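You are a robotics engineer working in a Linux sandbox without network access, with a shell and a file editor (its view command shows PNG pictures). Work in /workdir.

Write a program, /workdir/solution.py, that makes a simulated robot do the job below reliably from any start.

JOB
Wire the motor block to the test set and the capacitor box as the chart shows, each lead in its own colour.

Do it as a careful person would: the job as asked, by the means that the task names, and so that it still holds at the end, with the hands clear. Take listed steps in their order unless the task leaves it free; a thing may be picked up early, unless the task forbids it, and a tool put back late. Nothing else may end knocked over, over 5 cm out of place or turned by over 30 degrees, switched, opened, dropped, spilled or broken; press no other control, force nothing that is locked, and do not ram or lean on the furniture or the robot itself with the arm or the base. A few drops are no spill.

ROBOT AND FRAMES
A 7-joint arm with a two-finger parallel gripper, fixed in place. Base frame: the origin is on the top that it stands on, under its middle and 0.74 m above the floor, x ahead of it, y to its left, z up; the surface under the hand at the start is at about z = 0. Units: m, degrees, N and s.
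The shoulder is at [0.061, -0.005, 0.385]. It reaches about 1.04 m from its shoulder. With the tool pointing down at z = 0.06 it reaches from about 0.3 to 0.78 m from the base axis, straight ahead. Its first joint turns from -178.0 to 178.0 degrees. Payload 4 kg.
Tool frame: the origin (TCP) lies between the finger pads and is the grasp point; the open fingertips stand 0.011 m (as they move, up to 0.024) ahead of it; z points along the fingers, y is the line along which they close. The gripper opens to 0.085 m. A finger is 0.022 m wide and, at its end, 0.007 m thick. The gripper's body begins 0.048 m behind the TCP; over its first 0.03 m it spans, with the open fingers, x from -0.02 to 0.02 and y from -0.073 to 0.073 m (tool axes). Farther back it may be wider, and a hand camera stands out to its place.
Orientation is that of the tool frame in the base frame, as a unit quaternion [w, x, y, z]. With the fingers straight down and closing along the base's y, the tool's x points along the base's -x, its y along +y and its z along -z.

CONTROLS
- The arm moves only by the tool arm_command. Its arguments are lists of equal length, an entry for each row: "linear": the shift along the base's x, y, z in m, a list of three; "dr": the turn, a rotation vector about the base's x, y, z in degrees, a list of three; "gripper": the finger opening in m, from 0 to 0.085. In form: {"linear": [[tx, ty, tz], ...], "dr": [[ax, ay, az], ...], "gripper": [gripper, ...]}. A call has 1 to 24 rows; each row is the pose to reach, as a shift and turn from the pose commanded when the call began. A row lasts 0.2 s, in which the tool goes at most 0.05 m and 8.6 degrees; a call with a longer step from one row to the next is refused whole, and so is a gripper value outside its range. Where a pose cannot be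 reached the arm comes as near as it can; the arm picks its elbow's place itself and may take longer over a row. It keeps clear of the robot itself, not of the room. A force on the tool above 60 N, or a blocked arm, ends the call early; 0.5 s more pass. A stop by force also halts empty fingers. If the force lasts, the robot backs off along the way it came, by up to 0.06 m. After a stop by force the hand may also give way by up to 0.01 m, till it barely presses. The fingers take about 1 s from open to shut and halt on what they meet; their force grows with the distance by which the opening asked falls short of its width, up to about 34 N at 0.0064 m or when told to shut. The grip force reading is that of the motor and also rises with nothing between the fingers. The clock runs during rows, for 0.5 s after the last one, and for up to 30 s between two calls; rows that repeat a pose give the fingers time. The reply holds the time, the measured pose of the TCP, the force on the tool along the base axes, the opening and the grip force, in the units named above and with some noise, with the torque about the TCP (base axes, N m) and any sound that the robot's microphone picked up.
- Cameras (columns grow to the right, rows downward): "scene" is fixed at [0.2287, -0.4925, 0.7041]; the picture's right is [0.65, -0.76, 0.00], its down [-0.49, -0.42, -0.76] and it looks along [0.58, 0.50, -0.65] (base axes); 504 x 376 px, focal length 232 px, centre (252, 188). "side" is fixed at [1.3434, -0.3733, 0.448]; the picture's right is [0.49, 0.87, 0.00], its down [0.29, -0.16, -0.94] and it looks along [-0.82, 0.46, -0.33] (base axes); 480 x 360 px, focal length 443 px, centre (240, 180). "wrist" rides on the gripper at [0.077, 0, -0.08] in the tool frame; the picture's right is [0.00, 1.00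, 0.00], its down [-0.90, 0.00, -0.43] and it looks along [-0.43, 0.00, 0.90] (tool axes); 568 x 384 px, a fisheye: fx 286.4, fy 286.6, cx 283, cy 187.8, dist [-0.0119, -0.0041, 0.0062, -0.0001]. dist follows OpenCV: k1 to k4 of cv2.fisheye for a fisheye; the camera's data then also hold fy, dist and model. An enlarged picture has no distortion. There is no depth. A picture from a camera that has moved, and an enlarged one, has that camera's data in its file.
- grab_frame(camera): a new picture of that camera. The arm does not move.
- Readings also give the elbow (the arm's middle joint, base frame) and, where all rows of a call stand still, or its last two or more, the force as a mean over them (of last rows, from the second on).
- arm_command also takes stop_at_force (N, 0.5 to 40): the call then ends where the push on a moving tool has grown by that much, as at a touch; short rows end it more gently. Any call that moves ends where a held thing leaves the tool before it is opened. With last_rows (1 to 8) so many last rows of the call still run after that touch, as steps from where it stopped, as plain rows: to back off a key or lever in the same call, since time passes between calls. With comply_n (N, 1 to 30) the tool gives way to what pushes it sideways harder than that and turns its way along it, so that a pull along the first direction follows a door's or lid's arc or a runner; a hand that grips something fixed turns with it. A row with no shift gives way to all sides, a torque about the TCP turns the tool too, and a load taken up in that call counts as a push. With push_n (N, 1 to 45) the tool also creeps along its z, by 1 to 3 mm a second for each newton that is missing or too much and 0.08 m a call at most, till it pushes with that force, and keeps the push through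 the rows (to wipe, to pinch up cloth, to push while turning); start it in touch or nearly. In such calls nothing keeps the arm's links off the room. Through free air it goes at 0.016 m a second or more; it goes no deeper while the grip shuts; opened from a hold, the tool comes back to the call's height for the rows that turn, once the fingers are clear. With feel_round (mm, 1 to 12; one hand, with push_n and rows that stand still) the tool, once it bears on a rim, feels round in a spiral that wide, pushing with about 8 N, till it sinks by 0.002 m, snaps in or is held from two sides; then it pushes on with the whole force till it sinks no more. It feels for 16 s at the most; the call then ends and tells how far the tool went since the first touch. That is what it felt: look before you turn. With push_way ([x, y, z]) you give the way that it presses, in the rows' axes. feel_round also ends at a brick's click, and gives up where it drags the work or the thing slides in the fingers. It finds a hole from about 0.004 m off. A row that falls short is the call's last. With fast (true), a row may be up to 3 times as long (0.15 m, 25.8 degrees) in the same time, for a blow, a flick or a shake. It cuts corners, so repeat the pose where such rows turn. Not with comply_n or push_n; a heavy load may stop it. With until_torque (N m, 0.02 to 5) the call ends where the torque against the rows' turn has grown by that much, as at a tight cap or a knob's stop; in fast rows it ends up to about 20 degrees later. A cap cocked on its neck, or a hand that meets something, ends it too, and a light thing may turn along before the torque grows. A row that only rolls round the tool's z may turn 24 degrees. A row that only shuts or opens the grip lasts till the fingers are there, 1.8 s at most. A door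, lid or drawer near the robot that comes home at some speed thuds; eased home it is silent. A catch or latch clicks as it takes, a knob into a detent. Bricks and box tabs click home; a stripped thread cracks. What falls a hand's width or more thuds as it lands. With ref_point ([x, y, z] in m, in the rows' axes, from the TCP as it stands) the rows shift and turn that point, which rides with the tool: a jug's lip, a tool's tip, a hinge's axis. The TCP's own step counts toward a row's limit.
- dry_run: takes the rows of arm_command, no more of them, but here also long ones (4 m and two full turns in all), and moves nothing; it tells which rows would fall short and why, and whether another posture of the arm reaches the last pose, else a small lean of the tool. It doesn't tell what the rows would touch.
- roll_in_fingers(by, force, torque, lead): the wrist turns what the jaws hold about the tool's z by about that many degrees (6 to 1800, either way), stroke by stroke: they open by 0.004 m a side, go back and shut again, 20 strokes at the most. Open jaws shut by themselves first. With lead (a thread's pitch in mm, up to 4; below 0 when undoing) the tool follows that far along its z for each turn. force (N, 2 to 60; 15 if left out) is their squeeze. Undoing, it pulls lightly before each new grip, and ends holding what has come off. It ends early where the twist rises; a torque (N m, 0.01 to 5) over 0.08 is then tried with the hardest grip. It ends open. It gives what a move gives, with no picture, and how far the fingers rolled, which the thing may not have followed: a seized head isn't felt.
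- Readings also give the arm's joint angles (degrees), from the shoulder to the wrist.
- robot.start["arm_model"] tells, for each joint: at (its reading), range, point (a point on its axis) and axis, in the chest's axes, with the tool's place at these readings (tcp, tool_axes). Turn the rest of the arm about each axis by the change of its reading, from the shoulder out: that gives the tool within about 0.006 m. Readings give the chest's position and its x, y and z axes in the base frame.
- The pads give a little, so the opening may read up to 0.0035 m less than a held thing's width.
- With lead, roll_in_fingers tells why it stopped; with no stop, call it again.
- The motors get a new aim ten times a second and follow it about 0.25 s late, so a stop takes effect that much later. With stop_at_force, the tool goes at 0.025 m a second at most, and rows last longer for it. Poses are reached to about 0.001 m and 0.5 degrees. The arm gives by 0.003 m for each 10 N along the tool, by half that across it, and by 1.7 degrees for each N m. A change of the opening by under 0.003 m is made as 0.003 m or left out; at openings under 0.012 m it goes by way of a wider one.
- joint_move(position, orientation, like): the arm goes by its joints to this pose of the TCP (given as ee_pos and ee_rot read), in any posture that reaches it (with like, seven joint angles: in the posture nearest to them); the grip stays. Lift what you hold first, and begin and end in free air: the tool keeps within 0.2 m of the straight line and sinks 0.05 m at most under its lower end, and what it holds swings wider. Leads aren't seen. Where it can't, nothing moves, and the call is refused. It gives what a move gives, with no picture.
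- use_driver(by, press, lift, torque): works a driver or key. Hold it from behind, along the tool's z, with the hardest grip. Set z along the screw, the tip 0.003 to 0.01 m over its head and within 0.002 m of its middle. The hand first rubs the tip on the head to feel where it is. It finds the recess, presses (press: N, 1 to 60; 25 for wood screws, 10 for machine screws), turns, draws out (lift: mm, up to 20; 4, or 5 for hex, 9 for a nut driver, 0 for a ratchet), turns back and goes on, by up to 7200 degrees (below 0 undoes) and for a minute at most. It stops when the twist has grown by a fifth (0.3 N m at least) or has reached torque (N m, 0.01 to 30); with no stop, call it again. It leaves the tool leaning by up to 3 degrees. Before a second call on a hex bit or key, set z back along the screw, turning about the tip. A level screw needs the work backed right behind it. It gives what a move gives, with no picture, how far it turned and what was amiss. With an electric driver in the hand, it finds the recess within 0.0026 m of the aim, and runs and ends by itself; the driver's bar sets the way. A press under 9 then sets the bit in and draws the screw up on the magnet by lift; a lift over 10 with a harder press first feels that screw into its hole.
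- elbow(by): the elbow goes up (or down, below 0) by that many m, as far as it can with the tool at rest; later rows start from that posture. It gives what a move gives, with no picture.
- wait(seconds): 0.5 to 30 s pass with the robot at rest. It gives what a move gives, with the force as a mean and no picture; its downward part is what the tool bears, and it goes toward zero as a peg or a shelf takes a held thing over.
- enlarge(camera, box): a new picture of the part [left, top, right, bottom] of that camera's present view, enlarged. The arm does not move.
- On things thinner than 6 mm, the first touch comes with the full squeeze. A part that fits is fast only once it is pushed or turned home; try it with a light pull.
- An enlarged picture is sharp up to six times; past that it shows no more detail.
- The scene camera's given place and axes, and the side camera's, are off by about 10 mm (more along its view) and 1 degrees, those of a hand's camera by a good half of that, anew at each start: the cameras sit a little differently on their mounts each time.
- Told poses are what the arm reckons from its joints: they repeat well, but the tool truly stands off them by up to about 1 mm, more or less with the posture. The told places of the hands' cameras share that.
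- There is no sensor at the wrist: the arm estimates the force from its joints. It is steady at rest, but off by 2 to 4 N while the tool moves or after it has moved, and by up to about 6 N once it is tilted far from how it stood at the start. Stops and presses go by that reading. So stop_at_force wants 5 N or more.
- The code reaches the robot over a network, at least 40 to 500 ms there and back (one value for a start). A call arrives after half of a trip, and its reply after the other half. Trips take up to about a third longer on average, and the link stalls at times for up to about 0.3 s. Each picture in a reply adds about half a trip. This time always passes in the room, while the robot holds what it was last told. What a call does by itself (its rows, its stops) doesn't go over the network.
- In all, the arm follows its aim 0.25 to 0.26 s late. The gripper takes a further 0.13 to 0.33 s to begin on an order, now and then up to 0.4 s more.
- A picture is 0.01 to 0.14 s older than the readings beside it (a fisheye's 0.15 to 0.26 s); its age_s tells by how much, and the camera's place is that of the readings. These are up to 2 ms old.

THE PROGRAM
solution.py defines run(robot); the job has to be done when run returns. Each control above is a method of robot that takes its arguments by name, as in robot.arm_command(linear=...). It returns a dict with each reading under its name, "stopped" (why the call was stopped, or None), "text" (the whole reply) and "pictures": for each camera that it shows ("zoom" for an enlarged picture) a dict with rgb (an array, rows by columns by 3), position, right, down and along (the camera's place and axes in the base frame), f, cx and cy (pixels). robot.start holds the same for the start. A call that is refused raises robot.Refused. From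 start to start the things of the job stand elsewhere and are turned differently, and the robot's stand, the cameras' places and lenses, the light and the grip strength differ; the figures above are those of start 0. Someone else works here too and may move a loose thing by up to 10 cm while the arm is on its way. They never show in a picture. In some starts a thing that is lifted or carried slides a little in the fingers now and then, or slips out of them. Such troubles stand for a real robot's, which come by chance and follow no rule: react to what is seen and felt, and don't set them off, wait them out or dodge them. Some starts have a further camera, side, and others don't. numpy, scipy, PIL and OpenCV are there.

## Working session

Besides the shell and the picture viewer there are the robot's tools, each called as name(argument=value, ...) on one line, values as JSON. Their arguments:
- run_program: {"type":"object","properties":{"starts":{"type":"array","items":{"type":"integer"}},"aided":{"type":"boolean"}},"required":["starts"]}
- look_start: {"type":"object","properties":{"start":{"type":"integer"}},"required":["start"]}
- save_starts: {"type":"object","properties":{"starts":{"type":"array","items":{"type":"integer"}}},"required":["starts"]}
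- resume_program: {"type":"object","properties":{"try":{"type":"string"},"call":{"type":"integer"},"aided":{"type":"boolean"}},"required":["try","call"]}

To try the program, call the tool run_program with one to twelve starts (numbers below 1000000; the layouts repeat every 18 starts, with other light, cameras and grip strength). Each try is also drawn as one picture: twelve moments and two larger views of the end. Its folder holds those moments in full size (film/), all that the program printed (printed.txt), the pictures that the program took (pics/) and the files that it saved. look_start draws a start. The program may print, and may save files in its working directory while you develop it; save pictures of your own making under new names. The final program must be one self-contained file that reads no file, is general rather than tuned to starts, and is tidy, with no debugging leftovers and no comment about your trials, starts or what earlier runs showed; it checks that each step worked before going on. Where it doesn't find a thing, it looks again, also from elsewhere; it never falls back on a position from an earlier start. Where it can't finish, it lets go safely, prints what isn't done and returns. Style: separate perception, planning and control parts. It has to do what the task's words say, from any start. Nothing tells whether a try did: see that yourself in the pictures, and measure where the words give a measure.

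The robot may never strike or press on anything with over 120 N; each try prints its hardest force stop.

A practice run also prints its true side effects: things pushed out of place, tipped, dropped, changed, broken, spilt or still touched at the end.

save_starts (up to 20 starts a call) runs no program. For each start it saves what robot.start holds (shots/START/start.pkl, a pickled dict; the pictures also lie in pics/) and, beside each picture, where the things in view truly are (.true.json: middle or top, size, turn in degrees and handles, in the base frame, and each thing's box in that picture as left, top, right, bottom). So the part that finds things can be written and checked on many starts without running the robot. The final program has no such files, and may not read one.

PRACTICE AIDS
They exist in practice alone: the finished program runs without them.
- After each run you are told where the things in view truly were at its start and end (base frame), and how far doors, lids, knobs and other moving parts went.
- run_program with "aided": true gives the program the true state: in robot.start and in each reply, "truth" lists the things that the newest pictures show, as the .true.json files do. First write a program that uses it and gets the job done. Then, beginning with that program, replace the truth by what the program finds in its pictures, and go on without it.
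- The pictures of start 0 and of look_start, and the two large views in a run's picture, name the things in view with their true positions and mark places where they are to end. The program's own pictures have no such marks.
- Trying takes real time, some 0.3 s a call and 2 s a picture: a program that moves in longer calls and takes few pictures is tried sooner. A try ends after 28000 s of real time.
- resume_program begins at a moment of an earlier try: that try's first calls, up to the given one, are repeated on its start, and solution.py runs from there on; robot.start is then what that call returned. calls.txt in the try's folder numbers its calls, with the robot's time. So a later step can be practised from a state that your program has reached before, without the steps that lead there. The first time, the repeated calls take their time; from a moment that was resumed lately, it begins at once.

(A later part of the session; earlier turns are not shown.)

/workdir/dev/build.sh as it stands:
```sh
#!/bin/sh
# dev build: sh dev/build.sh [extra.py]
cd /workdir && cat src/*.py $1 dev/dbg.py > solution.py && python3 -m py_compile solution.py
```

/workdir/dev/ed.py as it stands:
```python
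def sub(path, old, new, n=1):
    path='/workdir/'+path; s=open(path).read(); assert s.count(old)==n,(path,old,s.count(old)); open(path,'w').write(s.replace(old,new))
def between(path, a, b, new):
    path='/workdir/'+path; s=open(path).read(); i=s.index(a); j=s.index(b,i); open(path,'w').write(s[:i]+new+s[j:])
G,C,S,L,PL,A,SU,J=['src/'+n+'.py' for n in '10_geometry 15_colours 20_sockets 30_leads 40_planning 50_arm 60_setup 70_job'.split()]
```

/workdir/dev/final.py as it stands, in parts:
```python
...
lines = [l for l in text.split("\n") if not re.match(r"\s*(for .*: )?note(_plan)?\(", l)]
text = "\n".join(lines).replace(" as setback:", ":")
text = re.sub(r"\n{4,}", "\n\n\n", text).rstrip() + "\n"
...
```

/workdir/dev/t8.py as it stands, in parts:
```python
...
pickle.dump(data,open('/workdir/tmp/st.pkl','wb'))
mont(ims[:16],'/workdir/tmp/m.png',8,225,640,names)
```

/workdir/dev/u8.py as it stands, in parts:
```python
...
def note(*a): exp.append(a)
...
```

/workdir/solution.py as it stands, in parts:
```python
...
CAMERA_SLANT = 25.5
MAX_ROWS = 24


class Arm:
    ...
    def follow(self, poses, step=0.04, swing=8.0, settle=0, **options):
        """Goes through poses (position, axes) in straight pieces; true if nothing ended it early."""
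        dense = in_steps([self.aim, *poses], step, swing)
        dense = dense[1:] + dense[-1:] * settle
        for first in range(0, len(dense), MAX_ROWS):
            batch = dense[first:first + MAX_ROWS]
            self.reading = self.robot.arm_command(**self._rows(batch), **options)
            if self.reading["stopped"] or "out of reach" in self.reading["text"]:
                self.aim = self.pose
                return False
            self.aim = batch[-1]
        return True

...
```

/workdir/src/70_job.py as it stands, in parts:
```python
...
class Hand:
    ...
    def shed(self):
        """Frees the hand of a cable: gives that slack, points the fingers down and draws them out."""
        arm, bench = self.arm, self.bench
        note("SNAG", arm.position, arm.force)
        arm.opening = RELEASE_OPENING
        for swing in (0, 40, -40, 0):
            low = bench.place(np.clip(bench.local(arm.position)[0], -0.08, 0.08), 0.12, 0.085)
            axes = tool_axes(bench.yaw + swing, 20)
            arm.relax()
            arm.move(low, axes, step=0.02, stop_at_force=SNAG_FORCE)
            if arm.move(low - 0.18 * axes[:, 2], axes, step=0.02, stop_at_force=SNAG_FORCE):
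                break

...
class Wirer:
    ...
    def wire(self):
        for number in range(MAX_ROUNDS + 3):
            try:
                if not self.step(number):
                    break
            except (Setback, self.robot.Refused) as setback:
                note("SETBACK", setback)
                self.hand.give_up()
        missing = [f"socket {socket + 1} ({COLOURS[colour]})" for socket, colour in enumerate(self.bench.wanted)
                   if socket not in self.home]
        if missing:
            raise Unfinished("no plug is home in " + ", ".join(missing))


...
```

View /workdir/runs/016_start110/film.png

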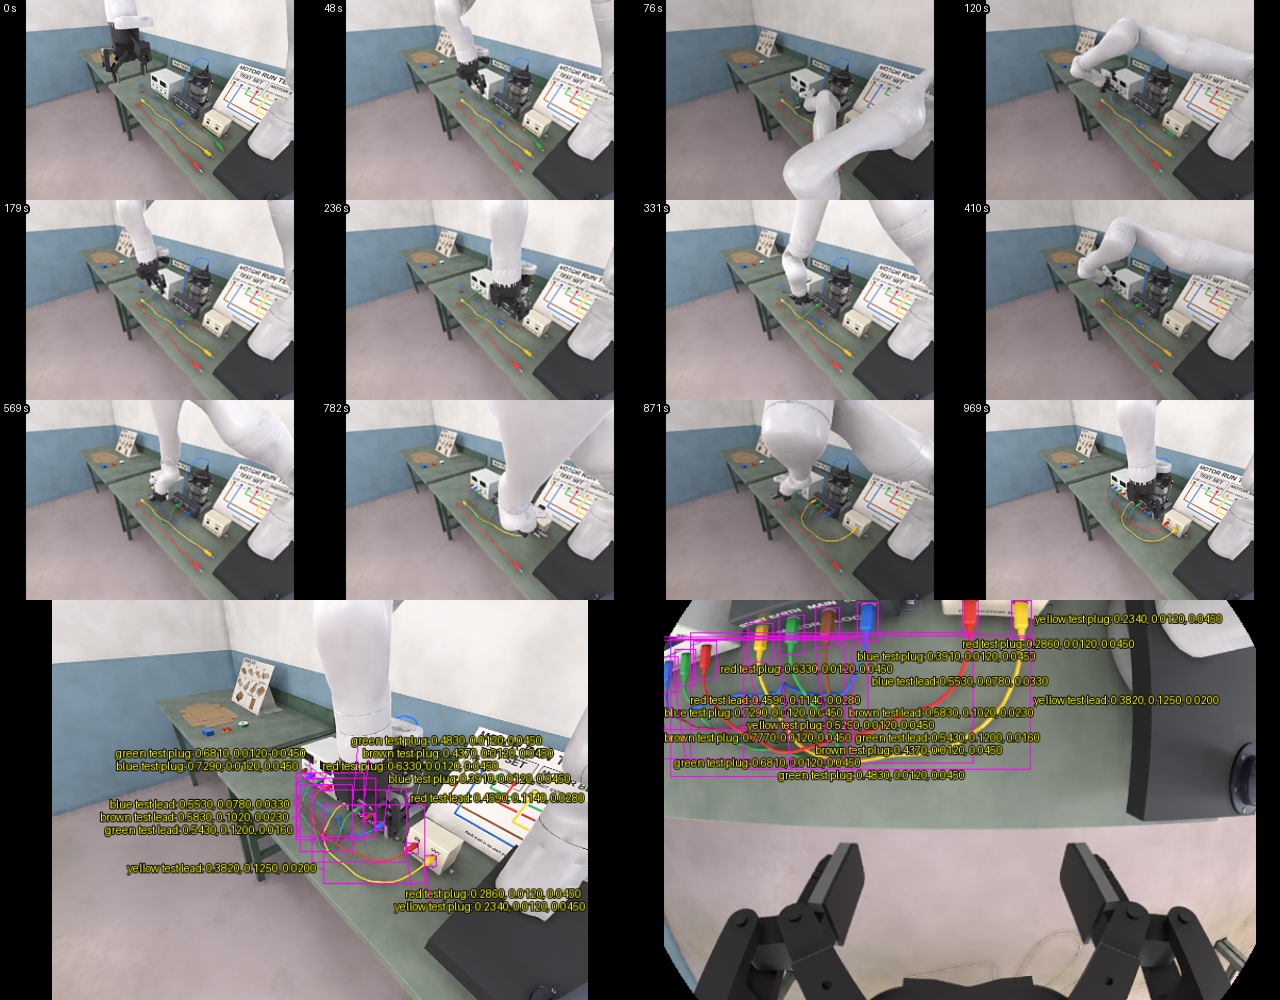

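```bash
cd /workdir && python3 - <<'EOF'
import glob, cv2, numpy as np
rows=[]
for s in (110, 105):
    z=sorted(glob.glob(f'runs/016_start{s}/pics/*_zoom.png'))
    pick=[z[13], z[5], z[6], z[11], z[-3]]
    ims=[cv2.imread(p) for p in pick]
    ims=[cv2.resize(i,(int(i.shape[1]*330/i.shape[0]),330),interpolation=cv2.INTER_AREA) for i in ims]
    rows.append(np.hstack(ims[:1]+ims[4:])); rows.append(np.hstack(ims[1:4]))
W=max(r.shape[1] for r in rows)
cv2.imwrite('tmp/m.png',np.vstack([np.pad(r,((0,0),(0,W-r.shape[1]),(0,0))) for r in rows])); print(W)
ims=[]
for s in range(100,112):
    z=sorted(glob.glob(f'runs/016_start{s}/pics/*_zoom.png')); i=cv2.resize(cv2.imread(z[13]),(480,420),interpolation=cv2.INTER_AREA); cv2.putText(i,str(s),(4,20),0,0.7,(0,0,255),2); ims.append(i)
cv2.imwrite('tmp/m2.png',np.vstack([np.hstack(ims[k:k+4]) for k in (0,4,8)]))
EOF
```

```text
990
```

View /workdir/tmp/m.png

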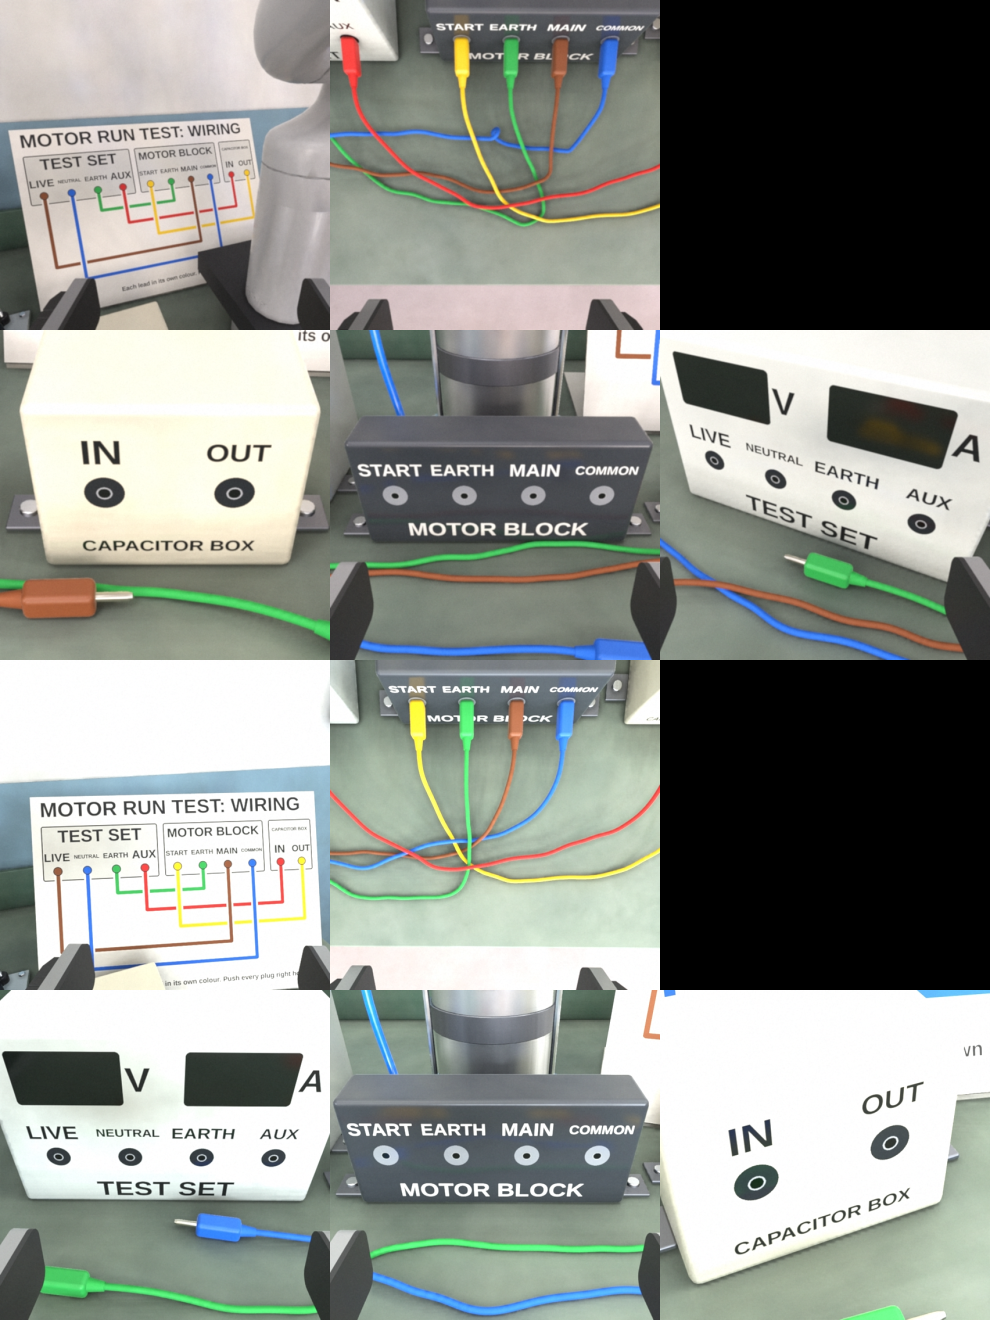

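View /workdir/tmp/m2.png

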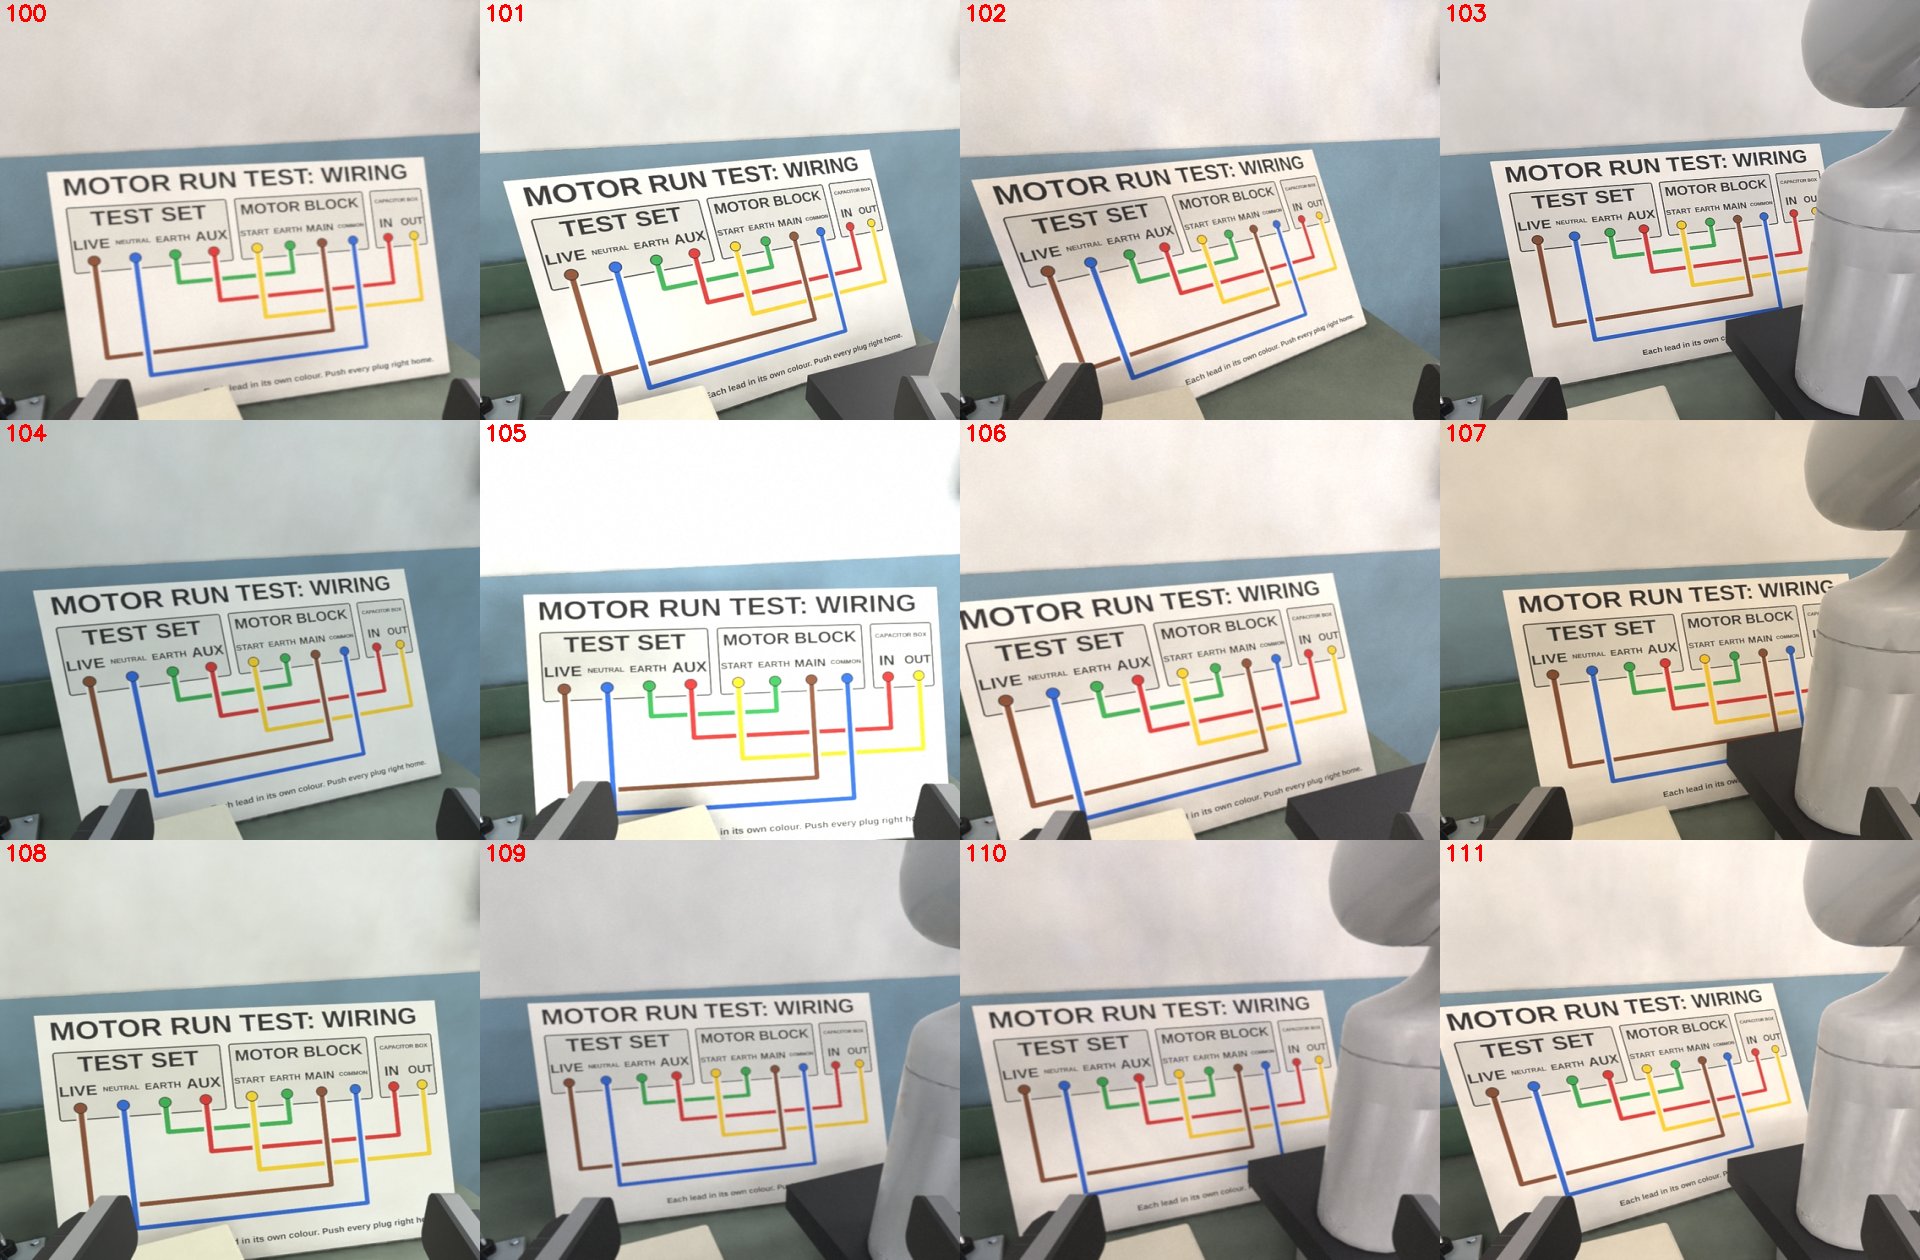

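```bash
cd /workdir && python3 - <<'EOF'
import glob, cv2, numpy as np
ims=[]
for s in (103,107):
    z=sorted(glob.glob(f'runs/016_start{s}/pics/*_zoom.png'))
    for k in (13,14,15,16):
        i=cv2.resize(cv2.imread(z[k]),(360,330),interpolation=cv2.INTER_AREA); cv2.putText(i,f'{s}/{k}',(4,20),0,0.7,(0,0,255),2); ims.append(i)
cv2.imwrite('tmp/m.png',np.vstack([np.hstack(ims[k:k+4]) for k in (0,4)]))
EOF
head -5 runs/016_start110/calls.txt; cut -d' ' -f4- runs/016_start*/calls.txt | sort | uniq -c | sort -rn | head; cat runs/016_start110/pics/517_zoom.json
```

```text
1 1.0 s arm_command
2 14.2 s joint_move
3 15.8 s arm_command
4 15.9 s enlarge
5 16.0 s enlarge
   3076 arm_command
   1127 enlarge
    168 dry_run
     35 joint_move
{"position": [0.2967, 0.1396, 0.3319], "right": [-1.0, 0.0007, -0.0029], "down": [0.0001, 0.9783, 0.2072], "along": [0.0029, 0.2072, -0.9783], "f": 394.1, "cx": 178.6, "cy": 425.1, "age_s": 0.176}
```

View /workdir/tmp/m.png

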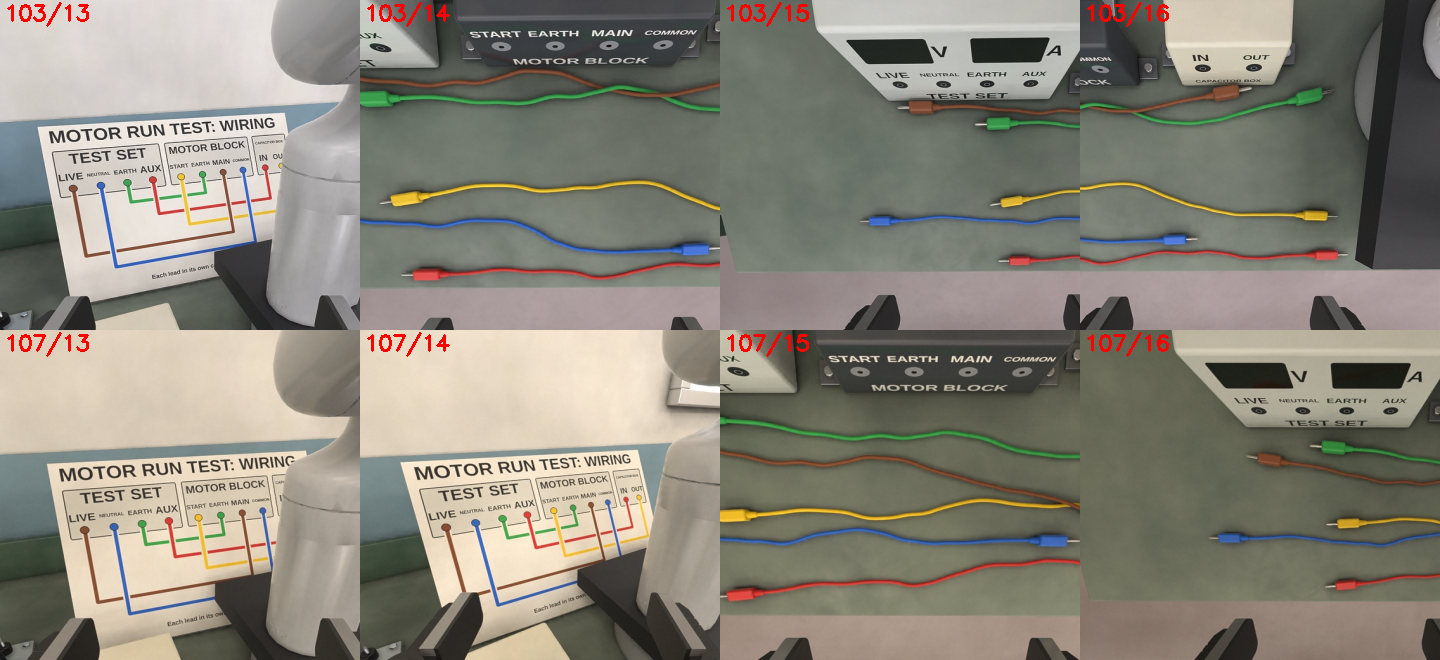

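```bash
cd /workdir; cat runs/*/log.txt | grep -E "^  \[[0-9]+\] (arm_c|joint)" | sed -E 's/.*q=\[[^]]*\]//; s/STOP .*/[STOP]/; s/-?[0-9]+(\.[0-9]+)?/N/g' | cut -c1-220 | sort | uniq -c | sort -rn | head -30
python3 - <<'EOF'
import glob,re,numpy as np
v=[]
for f in glob.glob('/workdir/runs/01[34]*/log.txt'):
    for l in open(f):
        if l.startswith('resync'):
            a=[float(x) for x in re.findall(r'-?\d+\.?\d*(?:e[-+]?\d+)?',l)]
            v.append((round(float(np.linalg.norm(a[:3])),1),round(float(np.linalg.norm(a[3:])),1),f.split('/')[-2]))
print(len(v),sorted(v)[-8:])
EOF
```

```text
  10825  
    435  stops so far: N 
    291  heard: snap 
    207  stopped in row N: the force on the tool changed by as much as was asked; the commanded pose now lies on the row's line, as far along as the tool got [STOP]
    163  stops so far: N, the hardest at N N 
     12  stops so far: N stopped in row N: the force on the tool changed by as much as was asked; the commanded pose now lies on the row's line, as far along as the tool got [STOP]
     11  heard: snap stops so far: N 
      9  out of reach, approached as far as the arm can: row N (row N: joint N, N at its end (N is at the shoulder); short by N m and N degrees) 
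      9  out of reach, approached as far as the arm can: row N (row N: joint N at its end (N is at the shoulder); short by N m and N degrees) 
      8  the tool went since the first touch: [N, N, N] stopped in row N: it sank and bears again, or is held from two sides; the commanded pose is now the measured one [STOP]
      5  stops so far: N, the hardest at N N stopped in row N: the force on the tool passed its limit at N N (the readings are from after the stop); the commanded pose is now the measured one [STOP]
      4  the tool went since the first touch: [N, N, N] 
      3  stops so far: N stopped in row N: the arm was blocked (arm near the robot's body); the commanded pose is now the measured one [STOP]
      2  stops so far: N, the hardest at N N stopped: the force on the tool passed its limit at N N (the readings are from after the stop); the commanded pose is now the measured one [STOP]
      2  stops so far: N, the hardest at N N stopped in row N: the force on the tool changed by as much as was asked; the commanded pose now lies on the row's line, as far along as the tool got [STOP]
      1  the upper arm leant on something, up to N N 
      1  the tool went since the first touch: [N, N, N] stops so far: N stopped in row N: it sank and bears again, or is held from two sides; the commanded pose is now the measured one [STOP]
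      1  stops so far: N, the hardest at N N stopped in row N: the arm was blocked; the commanded pose is now the measured one [STOP]
      1  stops so far: N stopped in row N: the arm was blocked; the commanded pose is now the measured one [STOP]
      1  out of reach, approached as far as the arm can: row N (row N: the arm can't take that pose from this posture; short by N m and N degrees) stops so far: N, the hardest at N N 
      1  out of reach, approached as far as the arm can: row N (row N: joint N, N at its end (N is at the shoulder); short by N m and N degrees) the upper arm leant on something, up to N N 
      1  out of reach, approached as far as the arm can: row N (row N: joint N, N at its end (N is at the shoulder); short by N m and N degrees) stops so far: N 
      1  heard: thud stopped in row N: the force on the tool changed by as much as was asked; the commanded pose now lies on the row's line, as far along as the tool got [STOP]
      1  heard: snap stops so far: N, the hardest at N N 
35 [(1.7, 0.2, '014_start6'), (2.4, 0.4, '013_start33'), (2.6, 0.3, '014_start6'), (3.1, 0.4, '014_start12'), (3.2, 0.6, '014_start13'), (3.4, 0.4, '014_start17'), (3.4, 0.5, '013_start29'), (3.5, 0.8, '014_start12')]
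```

```bash
cd /workdir && grep -l "leant on" runs/*/log.txt; grep -l "heard: thud" runs/*/log.txt; grep -l "out of reach" runs/*/log.txt; echo; cat runs/01[34]*/log.txt | grep SETBACK | sort | uniq -c | sort -rn; grep -h -B14 -A8 "heard: thud" runs/*/log.txt | cut -c1-190
```

```text
runs/009_start11/log.txt
runs/014_start13/log.txt
runs/004_start3/log.txt
runs/004_start7/log.txt
runs/009_start11/log.txt
runs/009_start4/log.txt
runs/011_start11/log.txt
runs/011_start16/log.txt
runs/011_start4/log.txt
runs/011_start5/log.txt
runs/011_start7/log.txt
runs/014_start1/log.txt
runs/014_start17/log.txt
runs/014_start6/log.txt

     11 SETBACK the lead did not come along
      4 SETBACK the plug is not where it was seen
      3 SETBACK something holds the hand back
      2 SETBACK the fingers did not shut on the plug alone
      1 SETBACK the plug has slipped in the fingers
      1 SETBACK the fingers missed the cable
      1 SETBACK the cable does not lie free
  [293] arm_c t=584.0 p=[0.6314, 0.1959, 0.0957] F=[-0.98, -0.4, 0.94] g=0.0852 q=[70, 73, 58, 111, 41, -21, -109] 
  [294] pic
  [295] arm_c t=585.9 p=[0.6225, 0.1469, 0.0966] F=[-0.9, 0.08, 1.14] g=0.0403 q=[68, 76, 63, 117, 38, -31, -106] 
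  [296] pic
inspect [-162.671  136.328    6.999] yaw 80.679 pitch -0.335 roll -1.044 0.813
  blocked, hemmed False True
  [297] arm_c t=588.5 p=[0.6225, 0.1468, 0.0966] F=[-0.93, 0.24, 1.04] g=0.0216 q=[68, 76, 63, 117, 38, -31, -106] 
  [298] arm_c t=590.3 p=[0.651, 0.1408, 0.0446] F=[-0.4, 0.3, 0.7] g=0.0216 q=[64, 84, 61, 111, 33, -33, -106] 
  [299] arm_c t=591.9 p=[0.6514, 0.1415, 0.0284] F=[-0.5, 0.5, 1.4] g=0.0216 q=[64, 86, 60, 109, 32, -33, -106] 
  down [-0.175  0.749 -0.546] [-0.5  0.5  1.4]
  [300] arm_c t=593.7 p=[0.6517, 0.141, 0.029] F=[-0.2, 0.11, 0.99] g=0.0144 q=[64, 86, 60, 109, 32, -33, -106] 
  [301] arm_c t=595.7 p=[0.6348, 0.1369, 0.0432] F=[2.6, -1.9, 2.5] g=0.0144 q=[67, 86, 62, 114, 31, -35, -106] stopped in row 2: the force on the tool changed by as much as was asked; the c
SETBACK the lead did not come along
  [302] arm_c t=596.7 p=[0.6348, 0.1369, 0.0432] F=[2.65, -1.98, 2.33] g=0.0144 q=[67, 86, 62, 114, 31, -35, -106] 
  [303] arm_c t=601.4 p=[0.6384, 0.1336, 0.129] F=[2.7, -1.1, -3.2] g=0.0024 q=[66, 72, 64, 117, 42, -30, -104] heard: thud stopped in row 7: the force on the tool changed by as much as was 
  [304] arm_c t=606.0 p=[0.6373, 0.1361, 0.029] F=[0.9, -0.8, -0.2] g=0.0019 q=[66, 87, 61, 112, 30, -34, -106] 
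  [305] arm_c t=607.8 p=[0.6373, 0.1363, 0.029] F=[0.52, -0.5, -0.29] g=0.0259 q=[66, 87, 61, 112, 30, -34, -106] 
  [306] arm_c t=614.0 p=[0.6094, 0.1415, 0.16] F=[-1.5, 0.1, -0.8] g=0.0259 q=[70, 66, 66, 121, 46, -29, -104] 
  [307] arm_c t=618.8 p=[0.4894, 0.1984, 0.2367] F=[-1.89, -0.69, -1.74] g=0.0852 q=[38, 36, 10, 89, 6, 60, -123] 
resync [-0.83   3.089 -0.105] [-0.506  0.313 -0.186]
  [308] pic
  [309] arm_c t=621.7 p=[0.6995, 0.1947, 0.2365] F=[-1.83, 0.61, -2.33] g=0.0852 q=[25, 64, 11, 30, 2, 90, -110] 
  [310] pic
```

```bash
cd /workdir && python3 - <<'EOF'
import sys; sys.path.insert(0, 'dev')
from ed import *
sub(A, "MAX_ROWS = 24\n", "MAX_ROWS = 24\nMAX_LAG, MAX_GIVE = 0.015, 0.0015  # how far the tool may be off its aim: unloaded, and more for each newton\n")
sub(A, """            if self.reading["stopped"] or "out of reach" in self.reading["text"]:
""", """            lag = np.linalg.norm(self.position - batch[-1][0]) - MAX_GIVE * np.linalg.norm(self.force)
            note("LAG", lag, bool(self.reading["stopped"])) if lag > 0.003 else None
            if self.reading["stopped"] or "out of reach" in self.reading["text"] or lag > MAX_LAG:
""")
sub(J, """                note("SETBACK", setback)
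""", """                note("SETBACK", setback)
                print(f"Looking again: {setback}.")
""")
sub(J, """        note("SNAG", arm.position, arm.force)
""", """        note("SNAG", arm.position, arm.force)
        print("The hand is caught; working it free.")
""")
sub('dev/final.py', '.replace(" as setback:", ":")', '')
EOF
python3 dev/final.py && sh dev/build.sh
```

```text
unused arg haul_route plan
1570 lines
```

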